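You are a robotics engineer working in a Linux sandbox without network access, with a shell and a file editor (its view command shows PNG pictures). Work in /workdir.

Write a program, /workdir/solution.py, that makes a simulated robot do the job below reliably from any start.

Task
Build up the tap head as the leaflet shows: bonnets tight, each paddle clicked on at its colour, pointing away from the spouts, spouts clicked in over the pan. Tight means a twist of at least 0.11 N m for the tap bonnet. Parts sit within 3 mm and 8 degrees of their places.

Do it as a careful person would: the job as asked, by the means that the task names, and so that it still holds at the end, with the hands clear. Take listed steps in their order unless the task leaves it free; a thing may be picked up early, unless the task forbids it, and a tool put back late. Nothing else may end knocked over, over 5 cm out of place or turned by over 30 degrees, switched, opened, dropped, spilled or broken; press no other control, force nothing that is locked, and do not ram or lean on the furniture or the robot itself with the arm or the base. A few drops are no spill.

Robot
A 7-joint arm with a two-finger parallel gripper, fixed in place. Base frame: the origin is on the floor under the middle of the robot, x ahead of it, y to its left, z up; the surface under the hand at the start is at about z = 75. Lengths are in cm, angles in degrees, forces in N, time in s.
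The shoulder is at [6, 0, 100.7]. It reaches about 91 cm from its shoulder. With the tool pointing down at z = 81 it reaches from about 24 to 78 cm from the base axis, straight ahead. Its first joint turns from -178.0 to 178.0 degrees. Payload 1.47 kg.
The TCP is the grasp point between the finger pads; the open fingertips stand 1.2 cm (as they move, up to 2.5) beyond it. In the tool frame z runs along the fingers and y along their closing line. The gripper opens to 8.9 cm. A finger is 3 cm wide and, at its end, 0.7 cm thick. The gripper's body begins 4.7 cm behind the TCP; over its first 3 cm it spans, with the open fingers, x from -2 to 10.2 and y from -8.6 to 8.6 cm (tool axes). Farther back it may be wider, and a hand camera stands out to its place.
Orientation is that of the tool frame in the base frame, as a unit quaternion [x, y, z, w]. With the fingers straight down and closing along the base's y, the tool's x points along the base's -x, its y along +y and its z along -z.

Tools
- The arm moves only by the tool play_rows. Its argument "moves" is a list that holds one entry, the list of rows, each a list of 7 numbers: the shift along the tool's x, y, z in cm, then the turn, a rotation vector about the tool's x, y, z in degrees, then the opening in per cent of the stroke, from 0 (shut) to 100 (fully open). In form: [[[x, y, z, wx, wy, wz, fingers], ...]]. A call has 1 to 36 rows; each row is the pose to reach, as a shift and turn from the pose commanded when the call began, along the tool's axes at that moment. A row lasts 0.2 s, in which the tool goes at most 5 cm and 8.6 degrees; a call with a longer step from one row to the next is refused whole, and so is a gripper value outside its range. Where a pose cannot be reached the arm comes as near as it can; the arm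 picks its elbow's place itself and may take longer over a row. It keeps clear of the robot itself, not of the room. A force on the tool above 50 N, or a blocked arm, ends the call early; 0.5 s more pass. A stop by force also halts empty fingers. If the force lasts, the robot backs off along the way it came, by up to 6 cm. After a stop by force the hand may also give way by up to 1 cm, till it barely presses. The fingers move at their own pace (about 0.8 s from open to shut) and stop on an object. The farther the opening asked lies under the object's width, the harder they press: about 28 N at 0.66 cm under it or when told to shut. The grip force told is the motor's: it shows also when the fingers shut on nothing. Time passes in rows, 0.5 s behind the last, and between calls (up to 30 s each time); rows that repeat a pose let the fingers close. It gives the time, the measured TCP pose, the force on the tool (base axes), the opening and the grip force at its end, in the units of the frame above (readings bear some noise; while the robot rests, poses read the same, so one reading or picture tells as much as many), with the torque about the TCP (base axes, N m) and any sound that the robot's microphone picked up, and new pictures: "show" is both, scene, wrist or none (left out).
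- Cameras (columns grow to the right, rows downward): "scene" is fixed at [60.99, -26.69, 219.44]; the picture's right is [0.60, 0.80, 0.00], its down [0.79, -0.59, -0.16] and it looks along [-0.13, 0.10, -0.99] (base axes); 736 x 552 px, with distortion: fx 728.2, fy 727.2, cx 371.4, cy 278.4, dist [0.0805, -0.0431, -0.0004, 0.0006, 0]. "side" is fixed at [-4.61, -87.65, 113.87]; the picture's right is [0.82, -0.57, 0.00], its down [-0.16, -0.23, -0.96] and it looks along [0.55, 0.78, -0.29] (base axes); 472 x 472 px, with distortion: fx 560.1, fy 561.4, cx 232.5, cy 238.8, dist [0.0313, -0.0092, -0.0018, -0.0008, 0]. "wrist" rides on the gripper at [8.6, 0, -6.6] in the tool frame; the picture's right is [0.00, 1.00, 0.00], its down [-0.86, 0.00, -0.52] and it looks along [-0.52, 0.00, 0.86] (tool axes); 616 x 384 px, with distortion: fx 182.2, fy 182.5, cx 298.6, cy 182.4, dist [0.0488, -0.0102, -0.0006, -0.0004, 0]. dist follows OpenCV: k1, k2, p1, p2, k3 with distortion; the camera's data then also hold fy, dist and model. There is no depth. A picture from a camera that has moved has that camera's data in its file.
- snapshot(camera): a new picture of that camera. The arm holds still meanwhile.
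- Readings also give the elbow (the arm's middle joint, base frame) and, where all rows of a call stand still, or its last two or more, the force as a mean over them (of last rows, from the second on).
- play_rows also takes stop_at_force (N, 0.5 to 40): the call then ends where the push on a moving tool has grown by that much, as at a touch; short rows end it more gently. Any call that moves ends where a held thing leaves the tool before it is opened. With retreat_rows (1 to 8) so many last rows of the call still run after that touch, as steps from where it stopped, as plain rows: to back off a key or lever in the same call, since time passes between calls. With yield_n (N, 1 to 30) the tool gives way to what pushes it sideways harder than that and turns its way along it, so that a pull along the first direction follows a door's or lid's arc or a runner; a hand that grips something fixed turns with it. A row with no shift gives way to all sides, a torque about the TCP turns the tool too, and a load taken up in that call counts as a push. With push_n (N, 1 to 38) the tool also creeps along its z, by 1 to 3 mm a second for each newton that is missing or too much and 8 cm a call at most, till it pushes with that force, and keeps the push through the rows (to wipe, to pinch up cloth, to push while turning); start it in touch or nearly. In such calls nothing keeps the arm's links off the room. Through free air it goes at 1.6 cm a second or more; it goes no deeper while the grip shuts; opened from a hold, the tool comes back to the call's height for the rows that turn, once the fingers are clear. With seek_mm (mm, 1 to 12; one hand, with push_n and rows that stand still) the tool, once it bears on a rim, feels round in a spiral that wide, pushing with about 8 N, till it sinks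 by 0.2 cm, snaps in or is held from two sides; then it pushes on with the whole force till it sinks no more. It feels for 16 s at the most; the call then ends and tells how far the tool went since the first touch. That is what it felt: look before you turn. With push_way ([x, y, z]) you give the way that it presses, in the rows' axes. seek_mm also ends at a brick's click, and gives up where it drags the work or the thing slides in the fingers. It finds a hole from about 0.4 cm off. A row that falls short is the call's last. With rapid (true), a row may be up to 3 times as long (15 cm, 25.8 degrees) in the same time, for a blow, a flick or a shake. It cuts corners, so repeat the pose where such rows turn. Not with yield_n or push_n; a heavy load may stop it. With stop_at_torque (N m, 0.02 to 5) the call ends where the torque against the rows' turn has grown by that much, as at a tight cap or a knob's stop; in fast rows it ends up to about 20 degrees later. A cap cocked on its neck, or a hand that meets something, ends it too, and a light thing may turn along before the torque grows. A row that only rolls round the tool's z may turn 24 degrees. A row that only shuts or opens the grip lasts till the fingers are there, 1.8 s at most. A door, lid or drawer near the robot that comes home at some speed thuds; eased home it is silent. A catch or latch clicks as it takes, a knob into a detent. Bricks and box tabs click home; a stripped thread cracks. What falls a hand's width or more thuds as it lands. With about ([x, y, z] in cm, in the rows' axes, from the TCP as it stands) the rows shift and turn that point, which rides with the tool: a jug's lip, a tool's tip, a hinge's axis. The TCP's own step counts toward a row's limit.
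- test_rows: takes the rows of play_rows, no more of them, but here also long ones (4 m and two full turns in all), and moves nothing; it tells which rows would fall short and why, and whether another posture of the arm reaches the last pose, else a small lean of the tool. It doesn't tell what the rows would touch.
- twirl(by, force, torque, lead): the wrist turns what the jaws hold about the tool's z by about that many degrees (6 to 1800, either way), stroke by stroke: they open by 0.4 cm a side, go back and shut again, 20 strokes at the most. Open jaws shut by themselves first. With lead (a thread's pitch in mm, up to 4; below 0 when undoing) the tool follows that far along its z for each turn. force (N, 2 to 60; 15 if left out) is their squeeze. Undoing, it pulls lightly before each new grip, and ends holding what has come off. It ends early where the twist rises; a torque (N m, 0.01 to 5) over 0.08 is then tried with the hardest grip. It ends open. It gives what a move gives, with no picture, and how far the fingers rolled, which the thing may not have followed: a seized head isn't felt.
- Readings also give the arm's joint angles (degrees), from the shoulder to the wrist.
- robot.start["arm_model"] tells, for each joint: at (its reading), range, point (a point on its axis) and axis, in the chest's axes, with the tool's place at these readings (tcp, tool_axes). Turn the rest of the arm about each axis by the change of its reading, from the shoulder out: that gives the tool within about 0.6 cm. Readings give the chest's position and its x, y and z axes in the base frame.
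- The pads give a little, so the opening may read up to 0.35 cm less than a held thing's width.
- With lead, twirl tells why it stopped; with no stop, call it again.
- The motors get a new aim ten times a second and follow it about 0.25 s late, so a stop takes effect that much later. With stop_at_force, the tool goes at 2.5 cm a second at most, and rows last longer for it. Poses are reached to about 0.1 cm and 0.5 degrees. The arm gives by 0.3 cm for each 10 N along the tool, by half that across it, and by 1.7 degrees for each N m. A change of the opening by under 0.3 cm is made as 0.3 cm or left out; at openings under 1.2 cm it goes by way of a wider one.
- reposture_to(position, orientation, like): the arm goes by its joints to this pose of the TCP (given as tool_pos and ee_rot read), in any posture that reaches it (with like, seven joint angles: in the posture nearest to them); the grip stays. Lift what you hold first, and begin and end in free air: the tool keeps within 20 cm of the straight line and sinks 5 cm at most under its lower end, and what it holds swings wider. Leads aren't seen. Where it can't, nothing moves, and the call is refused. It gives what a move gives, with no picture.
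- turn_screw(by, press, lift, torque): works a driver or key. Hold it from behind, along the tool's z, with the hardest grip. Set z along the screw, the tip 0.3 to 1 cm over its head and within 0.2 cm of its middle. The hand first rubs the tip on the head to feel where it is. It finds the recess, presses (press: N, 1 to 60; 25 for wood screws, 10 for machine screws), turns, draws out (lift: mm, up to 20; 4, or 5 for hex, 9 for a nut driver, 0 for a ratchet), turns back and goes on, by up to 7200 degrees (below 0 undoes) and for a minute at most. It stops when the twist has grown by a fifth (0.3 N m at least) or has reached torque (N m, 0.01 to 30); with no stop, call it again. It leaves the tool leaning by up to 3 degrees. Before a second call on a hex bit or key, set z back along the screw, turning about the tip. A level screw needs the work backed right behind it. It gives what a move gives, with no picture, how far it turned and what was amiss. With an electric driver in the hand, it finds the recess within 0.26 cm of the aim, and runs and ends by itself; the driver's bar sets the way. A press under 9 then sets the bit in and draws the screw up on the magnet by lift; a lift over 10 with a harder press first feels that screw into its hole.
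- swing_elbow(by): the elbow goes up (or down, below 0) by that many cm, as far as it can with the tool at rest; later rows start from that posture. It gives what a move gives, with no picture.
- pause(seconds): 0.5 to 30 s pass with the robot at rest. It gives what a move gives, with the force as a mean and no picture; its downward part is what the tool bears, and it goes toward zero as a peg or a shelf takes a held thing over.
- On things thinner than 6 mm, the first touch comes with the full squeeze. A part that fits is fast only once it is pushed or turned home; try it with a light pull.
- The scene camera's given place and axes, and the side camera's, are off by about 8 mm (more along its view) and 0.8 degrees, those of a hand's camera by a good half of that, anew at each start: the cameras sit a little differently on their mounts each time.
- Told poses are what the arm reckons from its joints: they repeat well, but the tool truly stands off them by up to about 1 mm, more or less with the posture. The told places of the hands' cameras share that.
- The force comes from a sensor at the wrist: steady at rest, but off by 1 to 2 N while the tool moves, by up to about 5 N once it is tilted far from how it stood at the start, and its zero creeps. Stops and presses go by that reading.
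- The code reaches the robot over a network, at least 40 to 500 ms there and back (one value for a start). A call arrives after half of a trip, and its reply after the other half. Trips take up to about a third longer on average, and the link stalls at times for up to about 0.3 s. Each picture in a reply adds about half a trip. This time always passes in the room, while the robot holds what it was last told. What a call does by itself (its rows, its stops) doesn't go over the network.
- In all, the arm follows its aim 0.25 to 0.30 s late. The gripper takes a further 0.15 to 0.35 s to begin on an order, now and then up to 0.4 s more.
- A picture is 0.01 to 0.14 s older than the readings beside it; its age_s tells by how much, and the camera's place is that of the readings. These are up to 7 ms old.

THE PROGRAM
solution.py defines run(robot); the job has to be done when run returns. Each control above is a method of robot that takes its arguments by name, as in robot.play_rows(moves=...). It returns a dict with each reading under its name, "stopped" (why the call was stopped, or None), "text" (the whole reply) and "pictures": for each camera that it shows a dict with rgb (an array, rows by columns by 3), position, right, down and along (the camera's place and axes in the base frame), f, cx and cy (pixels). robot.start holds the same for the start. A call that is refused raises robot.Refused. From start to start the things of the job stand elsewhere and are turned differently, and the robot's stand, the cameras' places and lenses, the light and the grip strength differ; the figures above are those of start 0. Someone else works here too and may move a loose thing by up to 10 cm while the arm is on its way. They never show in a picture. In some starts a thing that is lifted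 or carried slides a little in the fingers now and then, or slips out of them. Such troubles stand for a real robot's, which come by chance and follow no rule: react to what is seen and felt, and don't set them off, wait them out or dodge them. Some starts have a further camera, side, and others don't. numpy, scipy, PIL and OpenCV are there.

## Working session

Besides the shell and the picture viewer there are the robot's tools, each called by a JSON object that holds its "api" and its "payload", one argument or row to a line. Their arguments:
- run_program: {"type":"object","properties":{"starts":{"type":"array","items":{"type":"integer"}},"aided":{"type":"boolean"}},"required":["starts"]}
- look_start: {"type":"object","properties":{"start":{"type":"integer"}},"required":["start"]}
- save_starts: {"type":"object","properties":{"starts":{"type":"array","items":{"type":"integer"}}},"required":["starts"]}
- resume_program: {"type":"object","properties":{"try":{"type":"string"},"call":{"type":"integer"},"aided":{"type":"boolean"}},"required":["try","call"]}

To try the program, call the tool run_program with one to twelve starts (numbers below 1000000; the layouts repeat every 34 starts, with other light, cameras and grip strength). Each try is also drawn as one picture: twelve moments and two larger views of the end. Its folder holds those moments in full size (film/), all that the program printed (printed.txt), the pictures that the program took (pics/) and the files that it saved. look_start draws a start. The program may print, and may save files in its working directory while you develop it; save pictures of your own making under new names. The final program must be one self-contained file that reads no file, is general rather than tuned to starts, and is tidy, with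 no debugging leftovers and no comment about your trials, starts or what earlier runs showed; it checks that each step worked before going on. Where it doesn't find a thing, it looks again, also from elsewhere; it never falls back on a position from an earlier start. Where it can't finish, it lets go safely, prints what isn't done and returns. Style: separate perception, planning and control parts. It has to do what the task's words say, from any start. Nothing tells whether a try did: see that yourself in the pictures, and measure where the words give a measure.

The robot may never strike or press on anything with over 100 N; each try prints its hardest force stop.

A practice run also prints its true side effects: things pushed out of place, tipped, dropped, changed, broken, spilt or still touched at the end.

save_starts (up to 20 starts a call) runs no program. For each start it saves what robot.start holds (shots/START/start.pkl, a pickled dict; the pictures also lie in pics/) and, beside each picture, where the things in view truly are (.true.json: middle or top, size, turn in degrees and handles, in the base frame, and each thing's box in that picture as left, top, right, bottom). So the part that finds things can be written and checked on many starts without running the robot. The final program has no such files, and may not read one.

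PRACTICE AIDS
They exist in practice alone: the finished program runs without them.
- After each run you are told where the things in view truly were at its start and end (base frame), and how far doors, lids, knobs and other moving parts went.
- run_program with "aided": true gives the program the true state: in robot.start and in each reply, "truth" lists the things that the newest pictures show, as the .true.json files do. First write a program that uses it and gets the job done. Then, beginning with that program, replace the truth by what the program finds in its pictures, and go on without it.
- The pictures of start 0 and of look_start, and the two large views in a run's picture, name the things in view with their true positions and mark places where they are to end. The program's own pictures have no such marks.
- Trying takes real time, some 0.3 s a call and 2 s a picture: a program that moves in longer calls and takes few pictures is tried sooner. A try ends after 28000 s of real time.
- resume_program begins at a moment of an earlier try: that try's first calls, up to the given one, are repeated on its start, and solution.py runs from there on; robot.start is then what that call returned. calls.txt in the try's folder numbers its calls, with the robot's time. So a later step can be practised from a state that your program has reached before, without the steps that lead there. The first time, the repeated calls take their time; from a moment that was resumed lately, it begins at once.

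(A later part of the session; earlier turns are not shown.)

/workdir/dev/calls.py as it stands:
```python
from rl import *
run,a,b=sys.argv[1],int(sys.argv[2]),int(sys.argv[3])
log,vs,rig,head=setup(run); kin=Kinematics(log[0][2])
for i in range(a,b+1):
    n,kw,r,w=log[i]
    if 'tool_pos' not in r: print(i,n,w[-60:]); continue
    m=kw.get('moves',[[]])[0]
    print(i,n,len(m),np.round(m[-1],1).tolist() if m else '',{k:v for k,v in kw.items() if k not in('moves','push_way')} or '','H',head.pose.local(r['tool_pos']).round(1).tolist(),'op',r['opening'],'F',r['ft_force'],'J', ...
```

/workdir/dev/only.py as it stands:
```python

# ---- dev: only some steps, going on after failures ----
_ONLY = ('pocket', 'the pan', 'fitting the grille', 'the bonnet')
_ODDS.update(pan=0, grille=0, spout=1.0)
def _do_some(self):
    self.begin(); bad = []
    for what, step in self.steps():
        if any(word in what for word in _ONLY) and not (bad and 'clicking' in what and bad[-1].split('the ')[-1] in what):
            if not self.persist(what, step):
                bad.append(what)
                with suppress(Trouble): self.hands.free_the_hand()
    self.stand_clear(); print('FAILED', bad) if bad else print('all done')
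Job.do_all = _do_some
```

{"api": "run_program", "payload": {
  "starts": [224,225,226,227,228,229],
  "aided": true
}}

```text
start 224: the program ran to its end; ended at 2106 s after 962 calls; force stops 0; side effects: none; picture: runs/035_start224/film.png
truly, at the start (base frame, cm): drip pan middle [2.5, 46.9, 76.0], turned -44.0 degrees; drip grille middle [30.7, 22.5, 76.6], turned -43.0 degrees; tap plunger middle [-1.2, 58.6, 77.3], turned 59.0 degrees; tap spring middle [42.8, 51.8, 75.7], turned 9.0 degrees; tap plunger middle [16.7, 69.3, 77.3], turned 118.0 degrees; tap spring middle [-5.6, 70.8, 75.7], turned 59.0 degrees; tap plunger middle [25.3, 65.4, 77.3], turned -146.0 degrees; tap spring middle [27.7, 41.3, 76.3], turned 49.0 degrees; tap bonnet middle [-9.5, 64.6, 75.9], turned -175.0 degrees; red tap paddle middle [49.6, 12.5, 76.0], turned -42.0 degrees; spout middle [38.8, 25.2, 79.3], turned 15.0 degrees; tap bonnet middle [11.4, 70.3, 75.9], turned -34.0 degrees; yellow tap paddle middle [66.0, 22.2, 76.0], turned 40.0 degrees; spout middle [44.6, 26.7, 79.3], turned 15.0 degrees; tap bonnet middle [21.6, 77.4, 75.9], turned -87.0 degrees; blue tap paddle middle [56.2, 39.4, 76.0], turned 86.0 degrees
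truly, at the end (base frame, cm): drip pan middle [28.0, 43.4, 76.6], turned -45.0 degrees; drip grille middle [27.9, 43.4, 77.6], turned 135.0 degrees; tap plunger middle [-1.2, 58.6, 77.3], turned 59.0 degrees; tap spring middle [42.8, 51.8, 75.7], turned 9.0 degrees; tap plunger middle [16.7, 69.3, 77.3], turned 118.0 degrees; tap spring middle [-5.6, 70.8, 75.7], turned 59.0 degrees; tap plunger middle [25.3, 65.4, 77.3], turned -146.0 degrees; tap spring middle [18.8, 37.0, 75.7], turned 80.0 degrees; tap bonnet middle [41.0, 44.5, 81.9], turned 124.0 degrees; red tap paddle middle [49.6, 12.5, 76.0], turned -42.0 degrees; spout middle [38.8, 25.2, 79.3], turned 15.0 degrees; tap bonnet middle [29.0, 56.6, 81.9], turned -108.0 degrees; yellow tap paddle middle [66.0, 22.2, 76.0], turned 40.0 degrees; spout middle [44.6, 26.7, 79.3], turned 15.0 degrees; tap bonnet middle [35.0, 50.6, 81.9], turned -41.0 degrees; blue tap paddle middle [56.2, 39.4, 76.0], turned 86.0 degrees
real 918 cpu 160 | [962] all done

start 225: the program ran to its end; ended at 1932 s after 984 calls; force stops 0; side effects: taps bonnet warm on the floor; picture: runs/035_start225/film.png
truly, at the start (base frame, cm): drip pan middle [30.7, 28.4, 76.0], turned -85.0 degrees; drip grille middle [30.3, -0.1, 76.6], turned -87.0 degrees; tap plunger middle [59.7, 21.6, 77.3], turned 151.0 degrees; tap spring middle [46.5, 10.1, 76.3], turned -88.0 degrees; tap plunger middle [38.5, 48.3, 77.3], turned 17.0 degrees; tap spring middle [43.9, 13.1, 76.3], turned 83.0 degrees; tap plunger middle [72.8, 41.7, 77.3], turned -118.0 degrees; tap spring middle [38.6, 22.6, 75.7], turned 51.0 degrees; tap bonnet middle [38.3, 39.5, 75.9], turned -68.0 degrees; red tap paddle middle [36.1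, -25.9, 76.0], turned -174.0 degrees; spout middle [41.1, -10.5, 79.3], turned -20.0 degrees; tap bonnet middle [44.6, 43.1, 75.9], turned 177.0 degrees; yellow tap paddle middle [41.8, -33.7, 76.0], turned -168.0 degrees; spout middle [46.8, -12.6, 79.3], turned -20.0 degrees; tap bonnet middle [58.5, 42.6, 75.9], turned 24.0 degrees; blue tap paddle middle [52.0, -25.9, 76.0], turned 132.0 degrees
truly, at the end (base frame, cm): drip pan middle [45.2, 10.9, 76.6], turned -90.0 degrees; drip grille middle [33.0, 23.5, 77.3], turned -112.0 degrees; tap plunger middle [59.7, 21.6, 77.3], turned 151.0 degrees; tap spring middle [62.7, -17.9, 75.7], turned 91.0 degrees; tap plunger middle [38.5, 48.3, 77.3], turned 17.0 degrees; tap spring middle [44.7, -23.2, 75.7], turned -171.0 degrees; tap plunger middle [72.8, 41.7, 77.3], turned -118.0 degrees; tap spring middle [38.6, 22.6, 75.7], turned 51.0 degrees; tap bonnet middle [55.5, 19.5, 81.9], turned -93.0 degrees; red tap paddle middle [36.1, -25.9, 76.0], turned -174.0 degrees; spout middle [41.1, -10.5, 79.3], turned -20.0 degrees; tap bonnet middle [45.4, 70.5, 1.6], turned -148.0 degrees; yellow tap paddle middle [41.8, -33.7, 76.0], turned -168.0 degrees; spout middle [46.8, -12.6, 79.3], turned -20.0 degrees; tap bonnet middle [55.5, 11.0, 81.9], turned 167.0 degrees; blue tap paddle middle [52.0, -25.9, 76.0], turned 132.0 degrees
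real 1119 cpu 324 | [984] FAILED ['fitting the grille', 'fitting the bonnet of the blue valve', 'tightening the bonnet of the blue valve']

start 226: the program ran to its end; ended at 2432 s after 1274 calls; force stops 0; side effects: taps bonnet hot on the floor; taps bonnet cold on the floor; picture: runs/035_start226/film.png
truly, at the start (base frame, cm): drip pan middle [31.4, 14.7, 76.0], turned 107.0 degrees; drip grille middle [33.3, -16.2, 76.6], turned 88.0 degrees; tap plunger middle [52.7, 34.7, 77.3], turned -17.0 degrees; tap spring middle [39.5, 34.4, 75.7], turned 142.0 degrees; tap plunger middle [61.9, 35.9, 77.3], turned 44.0 degrees; tap spring middle [52.0, 29.3, 75.7], turned -6.0 degrees; tap plunger middle [60.6, 30.8, 77.3], turned 97.0 degrees; tap spring middle [39.4, -2.7, 75.7], turned 7.0 degrees; tap bonnet middle [43.7, 29.2, 75.9], turned -133.0 degrees; red tap paddle middle [43.0, -31.7, 76.0], turned -116.0 degrees; spout middle [43.4, -19.8, 79.3], turned -14.0 degrees; tap bonnet middle [41.0, 39.1, 75.9], turned 0.0 degrees; yellow tap paddle middle [42.4, -38.9, 76.0], turned -177.0 degrees; spout middle [49.2, -21.2, 79.3], turned -14.0 degrees; tap bonnet middle [69.9, 29.1, 75.9], turned 53.0 degrees; blue tap paddle middle [57.8, -32.4, 76.0], turned -16.0 degrees
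truly, at the end (base frame, cm): drip pan middle [45.3, 0.9, 76.6], turned 90.0 degrees; drip grille middle [34.8, -22.6, 77.1], turned 142.0 degrees; tap plunger middle [52.7, 34.7, 77.3], turned -17.0 degrees; tap spring middle [39.5, 34.4, 75.7], turned 142.0 degrees; tap plunger middle [61.9, 35.9, 77.3], turned 44.0 degrees; tap spring middle [52.0, 29.3, 75.7], turned -6.0 degrees; tap plunger middle [60.6, 30.8, 77.3], turned 97.0 degrees; tap spring middle [39.4, -2.7, 75.7], turned 7.0 degrees; tap bonnet middle [2.7, -56.1, 1.6], turned 55.0 degrees; red tap paddle middle [43.0, -31.7, 76.0], turned -116.0 degrees; spout middle [43.4, -19.8, 79.3], turned -14.0 degrees; tap bonnet middle [55.5, 9.5, 81.9], turned -57.0 degrees; yellow tap paddle middle [42.4, -38.9, 76.0], turned -177.0 degrees; spout middle [49.2, -21.2, 79.3], turned -14.0 degrees; tap bonnet middle [13.1, 38.1, 1.6], turned 99.0 degrees; blue tap paddle middle [57.8, -32.4, 76.0], turned -16.0 degrees
real 1269 cpu 358 | [1274] FAILED ['fitting the grille', 'fitting the bonnet of the yellow valve', 'tightening the bonnet of the yellow valve', 'fitting the bonnet of the blue valve', 'tightening the bonnet of the blue v

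start 227: the program ran to its end; ended at 1415 s after 558 calls; force stops 0; side effects: none; picture: runs/035_start227/film.png
truly, at the start (base frame, cm): drip pan middle [31.4, 14.7, 76.0], turned -93.0 degrees; drip grille middle [33.4, -16.8, 76.6], turned -109.0 degrees; tap plunger middle [34.2, -0.1, 77.3], turned -58.0 degrees; tap spring middle [65.3, 12.7, 75.7], turned -27.0 degrees; tap plunger middle [67.3, 29.3, 77.3], turned 86.0 degrees; tap spring middle [63.6, 5.1, 75.7], turned -105.0 degrees; tap plunger middle [38.7, 10.7, 77.3], turned 55.0 degrees; tap spring middle [54.4, 26.3, 75.7], turned -39.0 degrees; tap bonnet middle [38.6, 25.1, 75.9], turned -102.0 degrees; red tap paddle middle [45.9, -41.6, 76.0], turned 172.0 degrees; spout middle [45.4, -29.2, 79.3], turned 19.0 degrees; tap bonnet middle [54.9, 38.3, 75.9], turned 134.0 degrees; yellow tap paddle middle [54.5, -43.0, 76.0], turned -177.0 degrees; spout middle [51.0, -27.2, 79.3], turned 19.0 degrees; tap bonnet middle [59.8, 27.0, 75.9], turned 7.0 degrees; blue tap paddle middle [68.7, -37.8, 76.0], turned 91.0 degrees
truly, at the end (base frame, cm): drip pan middle [45.2, -4.0, 76.6], turned 90.0 degrees; drip grille middle [45.2, -4.0, 77.6], turned -90.0 degrees; tap plunger middle [34.2, -0.1, 77.3], turned -58.0 degrees; tap spring middle [65.3, 12.7, 75.7], turned -27.0 degrees; tap plunger middle [67.3, 29.3, 77.3], turned 86.0 degrees; tap spring middle [63.6, 5.1, 75.7], turned -105.0 degrees; tap plunger middle [38.7, 10.7, 77.3], turned 55.0 degrees; tap spring middle [54.4, 26.3, 75.7], turned -39.0 degrees; tap bonnet middle [55.5, -12.5, 81.9], turned -74.0 degrees; red tap paddle middle [45.9, -41.6, 76.0], turned 172.0 degrees; spout middle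 [45.4, -29.2, 79.3], turned 19.0 degrees; tap bonnet middle [55.5, -4.0, 81.9], turned 44.0 degrees; yellow tap paddle middle [54.5, -43.0, 76.0], turned -177.0 degrees; spout middle [51.0, -27.2, 79.3], turned 19.0 degrees; tap bonnet middle [55.5, 4.5, 81.9], turned -14.0 degrees; blue tap paddle middle [68.7, -37.8, 76.0], turned 91.0 degrees
real 685 cpu 125 | [558] all done

start 228: the program ran to its end; ended at 1147 s after 448 calls; force stops 0; side effects: none; picture: runs/035_start228/film.png
truly, at the start (base frame, cm): drip pan middle [14.7, 42.4, 76.0], turned -48.0 degrees; drip grille middle [37.4, 15.7, 76.6], turned 122.0 degrees; tap plunger middle [38.9, 59.0, 77.3], turned 2.0 degrees; tap spring middle [35.2, 57.4, 75.7], turned -44.0 degrees; tap plunger middle [9.0, 71.8, 77.3], turned 9.0 degrees; tap spring middle [29.2, 32.4, 75.7], turned -141.0 degrees; tap plunger middle [22.4, 61.0, 77.3], turned -172.0 degrees; tap spring middle [37.6, 27.3, 75.7], turned -46.0 degrees; tap bonnet middle [2.6, 62.9, 75.9], turned -164.0 degrees; red tap paddle middle [57.1, 3.9, 76.0], turned -39.0 degrees; spout middle [48.5, 18.6, 79.3], turned 26.0 degrees; tap bonnet middle [14.6, 58.7, 75.9], turned 140.0 degrees; yellow tap paddle middle [54.6, 11.1, 76.0], turned 125.0 degrees; spout middle [53.9, 21.2, 79.3], turned 26.0 degrees; tap bonnet middle [27.0, 67.6, 75.9], turned -178.0 degrees; blue tap paddle middle [74.4, 28.2, 76.0], turned -76.0 degrees
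truly, at the end (base frame, cm): drip pan middle [34.9, 36.3, 76.6], turned -46.0 degrees; drip grille middle [34.8, 36.3, 77.6], turned 134.0 degrees; tap plunger middle [38.9, 59.0, 77.3], turned 2.0 degrees; tap spring middle [35.2, 57.4, 75.7], turned -44.0 degrees; tap plunger middle [9.0, 71.8, 77.3], turned 9.0 degrees; tap spring middle [27.9, 29.9, 75.7], turned 106.0 degrees; tap plunger middle [22.4, 61.0, 77.3], turned -172.0 degrees; tap spring middle [37.6, 27.3, 75.7], turned -46.0 degrees; tap bonnet middle [36.1, 49.5, 81.9], turned -39.0 degrees; red tap paddle middle [57.1, 3.9, 76.0], turned -39.0 degrees; spout middle [48.5, 18.6, 79.3], turned 26.0 degrees; tap bonnet middle [48.1, 37.5, 81.9], turned -53.0 degrees; yellow tap paddle middle [54.6, 11.1, 76.0], turned 125.0 degrees; spout middle [53.9, 21.2, 79.3], turned 26.0 degrees; tap bonnet middle [42.1, 43.5, 81.9], turned 176.0 degrees; blue tap paddle middle [74.4, 28.2, 76.0], turned -76.0 degrees
real 563 cpu 94 | [448] all done

start 229: the program ran to its end; ended at 1144 s after 509 calls; force stops 0; side effects: none; picture: runs/035_start229/film.png
truly, at the start (base frame, cm): drip pan middle [15.9, 37.7, 76.0], turned -42.0 degrees; drip grille middle [39.0, 16.8, 76.6], turned -52.0 degrees; tap plunger middle [18.3, 61.6, 77.3], turned 45.0 degrees; tap spring middle [34.8, 62.4, 76.7], turned 73.0 degrees; tap plunger middle [41.9, 53.2, 77.3], turned 131.0 degrees; tap spring middle [39.9, 60.0, 75.7], turned 21.0 degrees; tap plunger middle [13.1, 50.2, 77.3], turned 101.0 degrees; tap spring middle [22.9, 49.8, 75.7], turned -20.0 degrees; tap bonnet middle [10.4, 56.4, 75.9], turned -115.0 degrees; red tap paddle middle [54.9, -4.2, 76.0], turned 8.0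 degrees; spout middle [54.9, 21.0, 79.3], turned 63.0 degrees; tap bonnet middle [22.0, 68.6, 75.9], turned 62.0 degrees; yellow tap paddle middle [54.3, 8.1, 76.0], turned 34.0 degrees; spout middle [57.6, 26.4, 79.3], turned 63.0 degrees; tap bonnet middle [35.6, 77.1, 75.9], turned -150.0 degrees; blue tap paddle middle [62.2, 4.3, 76.0], turned -81.0 degrees
truly, at the end (base frame, cm): drip pan middle [34.8, 36.3, 76.6], turned -44.0 degrees; drip grille middle [34.8, 36.3, 77.6], turned 136.0 degrees; tap plunger middle [18.3, 61.6, 77.3], turned 45.0 degrees; tap spring middle [34.8, 62.4, 76.7], turned 73.0 degrees; tap plunger middle [41.9, 53.2, 77.3], turned 131.0 degrees; tap spring middle [39.9, 60.0, 75.7], turned 21.0 degrees; tap plunger middle [13.1, 50.2, 77.3], turned 101.0 degrees; tap spring middle [22.9, 49.8, 75.7], turned -20.0 degrees; tap bonnet middle [48.1, 37.5, 81.9], turned 178.0 degrees; red tap paddle middle [54.9, -4.2, 76.0], turned 8.0 degrees; spout middle [54.9, 21.0, 79.3], turned 63.0 degrees; tap bonnet middle [36.1, 49.5, 81.9], turned 50.0 degrees; yellow tap paddle middle [54.5, 7.7, 76.0], turned 35.0 degrees; spout middle [57.6, 26.4, 79.3], turned 63.0 degrees; tap bonnet middle [42.1, 43.5, 81.9], turned -88.0 degrees; blue tap paddle middle [62.2, 4.3, 76.0], turned -81.0 degrees
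real 615 cpu 119 | [509] all done
```

```bash
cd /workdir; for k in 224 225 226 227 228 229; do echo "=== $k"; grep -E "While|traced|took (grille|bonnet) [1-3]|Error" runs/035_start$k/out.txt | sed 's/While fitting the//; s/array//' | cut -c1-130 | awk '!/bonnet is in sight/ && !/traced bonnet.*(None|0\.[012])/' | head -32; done
```

```text
=== 224
[98]  grille: INJECTED drop at [-21.  -6.  10.]
[109]   traced grille [27. 30. 84.] -> (([30.9, 29.5, 77.1]), 7, 0.32) true ([30.4, 27.8, 77.5], 5)
[138]  grille: the grille was not gripped well
[149]   traced grille [31. 31. 77.] -> (([31. , 30.2, 77.3]), 8, 0.31) true ([30.4, 27.8, 77.5], 5)
[178]  grille: the grille was not gripped well
[190]   traced grille [31. 31. 77.] -> (([31.2, 30.6, 77.2]), 5, 0.37) true ([30.4, 27.8, 77.5], 5)
[259]  bonnet of the red valve: INJECTED drop at [-21.  12.  14.]
[274]   traced bonnet [10. 44. 88.] -> (([21.3, 41.7, 75.9]), 180, 0.59) true ([21.3, 41.7, 75.9], 180)
[304]   took bonnet 2 0 2.12 0.0 [ 45.  68.  78.  23.   5. 103.]
[304]  bonnet of the red valve: the bonnet was not gripped well
[337]   traced bonnet [21. 42. 76.] -> (([21.3, 41.7, 75.9]), 180, 0.55) true ([21.3, 41.7, 75.9], 180)
[503]  bonnet of the yellow valve: the arm fell short of a pose
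[608]   took bonnet 2 0 2.16 0.0 [44. 68. 78. 24. -2. 85.]
[608]  bonnet of the blue valve: the bonnet was not gripped well
[735]   took bonnet 2 0 2.12 0.1 [45. 68. 78. 24.  4. 99.]
[735]  bonnet of the blue valve: the bonnet was not gripped well
[861]   took bonnet 2 0 3.2 26.1 [ 43.  70.  78. -10. -22. 335.]
[897]   took bonnet 1 0 3.12 25.7 [45. 83. 78. -0. -0. 72.]
=== 225
[85]  pan: the pan is not where it was
[145]  grille: INJECTED drop at [-21.  18.  11.]
[157]   traced grille [36. 27. 85.] -> (([36.1, 26.9, 78. ]), 61, 0.44) true ([35.9, 27.0, 77.9], 64)
[181]  grille: the grille cannot be got at
[191]   traced grille [36. 27. 78.] -> (([36.1, 26.9, 78.2]), 61, 0.46) true ([35.9, 27.0, 77.9], 64)
[216]  grille: the grille cannot be got at
[228]   traced grille [36. 27. 78.] -> (([36.1, 27. , 78. ]), 62, 0.45) true ([35.9, 27.0, 77.9], 64)
[255]  grille: the grille cannot be got at
[267]   traced grille [36. 27. 78.] -> (([36.1, 26.8, 77.9]), 61, 0.46) true ([35.9, 27.0, 77.9], 64)
[297]   took grille 1 1 0.65 25.7 [40. 45. 81.  0.  0. 91.]
[314]   took grille 1 1 0.61 25.3 [ 45.  57.  80.   0.   0. 116.]
[331]   took grille 1 1 0.61 25.2 [ 34.  43.  80.   0.   0. 116.]
[348]   took grille 1 1 0.61 25.1 [ 45.  56.  80.   0.   0. 117.]
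[360]  grille: the grille cannot be got at
[370]   traced grille [34. 24. 77.] -> (([33.3, 23.5, 77.3]), 71, 0.46) true ([32.9, 23.5, 77.3], 69)
[397]  grille: the grille cannot be got at
[411]  bonnet of the red valve: INJECTED drop at [-21.  22.  11.]
[422]   traced bonnet [36. 32. 85.] -> (([37.2, 32.6, 75.8]), 107, 0.34) true ([38.3, 39.5, 75.9], 0)
[448]  bonnet of the red valve: the bonnet is not where it was
[482]  bonnet of the red valve: the bonnet is not where it was
[559]  bonnet of the yellow valve: INJECTED drop at [-21.  30.  10.]
[572]   traced bonnet [38. 32. 76.] -> (([42.6, 36.4, 75.9]), 0, 0.54) true ([42.7, 36.3, 75.9], 0)
[647]   traced bonnet [33. 42. 84.] -> (([53.9, 34. , 77.5]), 64, 0.32) true ([55.5, 19.5, 81.9], 0)
[671]  bonnet of the blue valve: the bonnet is not where it was
[810] While tightening the bonnet of the blue valve: the bonnet could not be gripped
[847] While tightening the bonnet of the blue valve: the bonnet could not be gripped
[884] While tightening the bonnet of the blue valve: the bonnet could not be gripped
[895]   traced bonnet [54. 34. 77.] -> (([37.3, 31.3, 77.9]), 119, 0.35) true ([55.5, 19.5, 81.9], 0)
[921] While tightening the bonnet of the blue valve: the bonnet could not be gripped
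[949] While tightening the bonnet of the blue valve: the bonnet could not be gripped
[978] While tightening the bonnet of the blue valve: the bonnet could not be gripped
=== 226
[88]  grille: INJECTED drop at [-21. -24.  13.]
[100]   traced grille [ 36. -21.  87.] -> (([ 34.8, -24.6,  77.1]), 75, 0.41) true ([34.7, -22.6, 77.1], 115)
[124]  grille: the grille is not where it was
[135]   traced grille [ 37. -26.  77.] -> (([ 36.6, -25.1,  79.4]), 75, 0.29) true ([34.7, -22.6, 77.1], 115)
[159]  grille: the grille is not where it was
[169]   traced grille [ 37. -25.  79.] -> (([ 35.2, -24.4,  78.9]), 65, 0.35) true ([34.7, -22.6, 77.1], 115)
[196]  grille: the grille is not where it was
[212]   traced grille [ 35. -25.  77.] -> (([ 34.9, -24.8,  77.3]), 71, 0.38) true ([34.7, -22.6, 77.1], 115)
[237]  grille: the grille is not where it was
[254]   traced grille [ 37. -26.  77.] -> (([ 38. , -25. ,  77.3]), 117, 0.47) true ([34.7, -22.6, 77.1], 115)
[278]  grille: the grille is not where it was
[294]  bonnet of the red valve: INJECTED drop at [-21. -24.  11.]
[376]  bonnet of the yellow valve: INJECTED drop at [-21.  28.  13.]
[599] While tightening the bonnet of the yellow valve: the bonnet could not be gripped
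[644] While tightening the bonnet of the yellow valve: the bonnet could not be gripped
[689] While tightening the bonnet of the yellow valve: the bonnet could not be gripped
[735] While tightening the bonnet of the yellow valve: the bonnet could not be gripped
[782] While tightening the bonnet of the yellow valve: the bonnet could not be gripped
[832] While tightening the bonnet of the yellow valve: the bonnet could not be gripped
[845]   traced bonnet [ 33. -24.  86.] -> (([ 35.1, -23.1,  77.7]), 0, 0.36) true ([55.5, 9.5, 81.9], 0)
[877]  bonnet of the blue valve: the bonnet is not where it was
[895]   traced bonnet [ 35. -23.  76.] -> (([ 34.2, -23. ,  76.6]), 90, 0.35) true ([55.5, 9.5, 81.9], 0)
[926]  bonnet of the blue valve: the bonnet is not where it was
[1028]   traced bonnet [ 34. -23.  77.] -> (([ 34.3, -23.3,  76.6]), 90, 0.39) true ([55.5, 9.5, 81.9], 0)
[1052]  bonnet of the blue valve: the bonnet is not where it was
[1061] While tightening the bonnet of the blue valve: the bonnet could not be gripped
[1107] While tightening the bonnet of the blue valve: the bonnet could not be gripped
[1127]   traced bonnet [ 35. -23.  78.] -> (([ 35.5, -22.9,  78.3]), 43, 0.3) true ([55.5, 9.5, 81.9], 0)
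[1157] While tightening the bonnet of the blue valve: the bonnet could not be gripped
[1194] While tightening the bonnet of the blue valve: the bonnet could not be gripped
[1231] While tightening the bonnet of the blue valve: the bonnet could not be gripped
[1268] While tightening the bonnet of the blue valve: the bonnet could not be gripped
=== 227
[85]  grille: INJECTED drop at [-21. -28.  13.]
[104]   traced grille [ 33. -34.  87.] -> (([ 35.9, -30.6,  76.9]), 0, 0.52) true ([35.9, -30.6, 76.6], 180)
[129]  grille: the grille is not where it was
[143]   traced grille [ 36. -31.  77.] -> (([ 35.6, -27.6,  76.9]), 3, 0.42) true ([35.6, -27.7, 76.6], 180)
[179]  grille: the grille lies the other way up
[212]   took grille 3 1 0.39 25.1 [ 40. -43.  80.  -0.   0. 265.]
[232]   took grille 3 0 0.39 25.5 [45. 43. 80. 28. -5. 81.]
[251]   took grille 2 0 0.59 27.0 [ 42.  41.  79.  60.  16. 285.]
[291]  bonnet of the red valve: INJECTED drop at [-21.  30.  12.]
[302]   traced bonnet [33. 27. 86.] -> (([35.9, 24. , 75.9]), 180, 0.58) true ([36.0, 24.0, 75.9], 180)
[331]   took bonnet 2 0 3.2 26.2 [ 40.  39.  78.   3.  24. 173.]
[403]  bonnet of the yellow valve: INJECTED drop at [-9. 30. 13.]
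[417]   traced bonnet [45. 28. 87.] -> (([52.8, 12. , 76. ]), 5, 0.54) true ([52.8, 12.0, 76.2], 10)
[479]   took bonnet 1 0 3.12 25.6 [ 42.  41.  78.   0.   0. 103.]
[485]  bonnet of the blue valve: INJECTED drop at [-19.  30.  11.]
[497]   traced bonnet [36. 27. 85.] -> (([36.3, 25.9, 75.9]), 0, 0.64) true ([36.4, 25.9, 75.9], 0)
=== 228
[80]  grille: INJECTED drop at [-21.  12.  12.]
[91]   traced grille [22. 36. 87.] -> (([22.4, 37. , 77.2]), 29, 0.37) true ([22.3, 36.9, 77.2], 23)
[145]  bonnet of the red valve: INJECTED drop at [-21.  28.  11.]
[156]   traced bonnet [ 9. 48. 85.] -> (([ 3.2, 47.9, 76.6]), 90, 0.45) true ([3.2, 47.9, 76.6], 90)
[186]   took bonnet 1 0 3.16 24.4 [ 48.  94.  78.   0.   0. 265.]
[259]  bonnet of the yellow valve: INJECTED drop at [-21.  16.  13.]
[272]   traced bonnet [14. 40. 88.] -> (([33.3, 28.6, 75.9]), 180, 0.47) true ([33.2, 28.5, 75.9], 180)
[302]   took bonnet 2 0 3.12 24.5 [ 39.  48.  78. -20. -13. 303.]
[371]   took bonnet 1 0 3.12 25.0 [ 39.  66.  78.  -0.   0. 102.]
[376]  bonnet of the blue valve: INJECTED drop at [-21. -14.  13.]
[387]   traced bonnet [37. 20. 87.] -> (([40.4, 14.1, 75.9]), 0, 0.57) true ([40.4, 14.1, 75.9], 0)
=== 229
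[82]  grille: INJECTED drop at [-21. -22.  11.]
[94]   traced grille [44. 10. 85.] -> (([45.3,  6.3, 76.6]), 0, 0.45) true ([45.3, 6.2, 76.6], 2)
[126]  grille: the arm was stopped: stopped in row 4: the held thing left the tool; the commanded pose is now the measured one
[138]   traced grille [45.  6. 78.] -> (([44.7,  5.7, 76.1]), 7, 0.38) true ([45.2, 5.9, 76.6], 9)
[208]  bonnet of the red valve: INJECTED drop at [-21. -18.  13.]
[249]   took bonnet 2 0 3.15 27.2 [ 39.  25.  78.   9.  22. 159.]
[321]  bonnet of the yellow valve: INJECTED drop at [-21.  18.  12.]
[333]   traced bonnet [17. 41. 86.] -> (([25.8, 30.7, 75.9]), 0, 0.66) true ([25.9, 30.6, 75.9], 0)
[400]   took bonnet 1 0 3.13 26.3 [ 40.  18.  78.   0.  -0. 131.]
[405]  bonnet of the blue valve: INJECTED drop at [-19. -20.  13.]
[416]   traced bonnet [43. 15. 88.] -> (([41.8, 17.4, 76.6]), 90, 0.51) true ([41.8, 17.4, 76.6], 90)
[446]   took bonnet 1 0 3.15 26.4 [40. 25. 78. -0.  0. 90.]
```

```bash
cd /workdir && dev/py dev/calls.py 035_start224 299 304 j | cut -c1-250; dev/py dev/calls.py 035_start224 499 503 j | cut -c1-330; sed -n '/^\[267\]/,/^\[360\]/p' runs/035_start225/out.txt | grep -v ends | cut -c1-120
```

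```text
299 play_rows 3 [0.0, 0.0, 0.0, 0.0, 0.0, 0.0, 53.4]  H [-8.7, 0.0, 9.5] op 4.72 F [0.3, 0.7, 0.3] J [24, 22, 40, 116, -13, 52, -129]  et>fetch>move_aside>take>travel>set_grip>play>call
300 play_rows 5 [9.1, 0.0, 2.2, -0.3, -28.9, -2.2, 53.4]  H [-17.1, 4.0, 8.1] op 4.72 F [-0.5, 0.6, 0.3] J [37, 2, 38, 144, -48, 27, -86]  nnet>fetch>move_aside>take>travel>follow>play>call
301 snapshot >_do_some>persist>fit>seat_bonnet>fetch>move_aside>take>look
302 play_rows 36 [-0.1, -0.5, 4.1, -43.5, 0.1, -98.0, 53.4] {'stop_at_force': 4.0} H [-15.9, 3.1, 5.1] op 4.72 F [-0.6, 0.5, 0.0] J [-27, 81, 86, 141, -89, 56, -176]  >move_aside>take>close_in>feel><genexpr>>play>call
303 play_rows 14 [0.9, -0.6, 1.2, -16.9, 0.0, -38.1, 53.4] {'stop_at_force': 4.0} H [-15.9, 3.1, 5.1] op 4.72 F [-0.5, 0.7, 0.0] J [-27, 80, 86, 141, -89, 56, -176]  >move_aside>take>close_in>feel><genexpr>>play>call
304 play_rows 3 [0.0, 0.0, 0.0, 0.0, 0.0, 0.0, 24.1]  H [-15.9, 3.1, 5.1] op 2.12 F [-0.5, 0.9, 0.2] J [-27, 80, 86, 141, -89, 56, -176]  nnet>fetch>move_aside>take>grip>set_grip>play>call
499 play_rows 14 [-17.0, -0.1, -35.5, -0.1, -24.0, 0.2, 20.7]  H [-16.4, 11.3, 33.9] op 3.2 F [0.1, 0.5, 0.0] J [-57, 0, 136, 97, 0, 82, 0]  tch>_dropping>travel>untangle>fly>follow>play>call
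500 swing_elbow 0  {'by': 25} H [-16.4, 11.4, 33.9] op 3.2 F [-0.1, 0.7, 0.0] J [-57, 0, 136, 97, 0, 82, 0]  t>seat_bonnet>fetch>_dropping>travel>untangle>call
501 reposture_to 0  {'position': [15.471093957332997, 47.03431815861561, 109.0], 'orientation': [0.7737967403581417, 0.6334339780996238, 0.0, 0.0], 'like': [78.59939532442058, 0.4353077789736407, -1.3866002317173789e-05, 96.2714054460945, 0.007647272318137381, 83.2918585765702, -0.013045049544487167]} H [-16.2, 11.4, 33.9] op 3.
502 swing_elbow 0  {'by': 25} H [-16.2, 11.4, 33.9] op 3.2 F [-0.2, 0.6, 0.1] J [-57, -1, 136, 96, 1, 84, -1]  net>fetch>_dropping>travel>follow>raise_elbow>call
503 play_rows 19 [-4.7, -1.4, 23.9, -55.0, 57.0, 75.2, 20.7]  H [-20.6, 10.1, 11.5] op 3.2 F [-1.1, 0.0, 0.1] J [-68, -27, 175, 117, -54, 86, 142]  eat_bonnet>fetch>_dropping>travel>follow>play>call
[267]   traced grille [36. 27. 78.] -> (array([36.1, 26.8, 77.9]), 61, 0.46) true ([35.9, 27.0, 77.9], 64)
[289]   fitted grille 0.17 [-0.55  0.    0.  ] 0.0
[291]   seen grille 0.47 [-0.02 -0.05] [37.08 25.83 77.26]
[295]   seen grille 0.47 [0.09 0.07] [37.17 25.9  77.2 ]
[297]   took grille 1 1 0.65 25.7 [40. 45. 81.  0.  0. 91.]
[309]   seen grille 0.42 [-0.02  0.  ] [34.09 36.83 76.66]
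[312]   seen grille 0.45 [0.03 0.01] [34.11 36.84 76.73]
[314]   took grille 1 1 0.61 25.3 [ 45.  57.  80.   0.   0. 116.]
[326]   seen grille 0.35 [ 0.21 -0.57] [34.63 22.38 76.73]
[329]   seen grille 0.3 [-0.63 -0.54] [34.   21.84 76.73]
[331]   took grille 1 1 0.61 25.2 [ 34.  43.  80.   0.   0. 116.]
[343]   seen grille 0.42 [-0.02  0.04] [34.38 36.89 76.73]
[346]   seen grille 0.44 [ 0.02 -0.01] [34.4  36.87 76.73]
[348]   took grille 1 1 0.61 25.1 [ 45.  56.  80.   0.   0. 117.]
```

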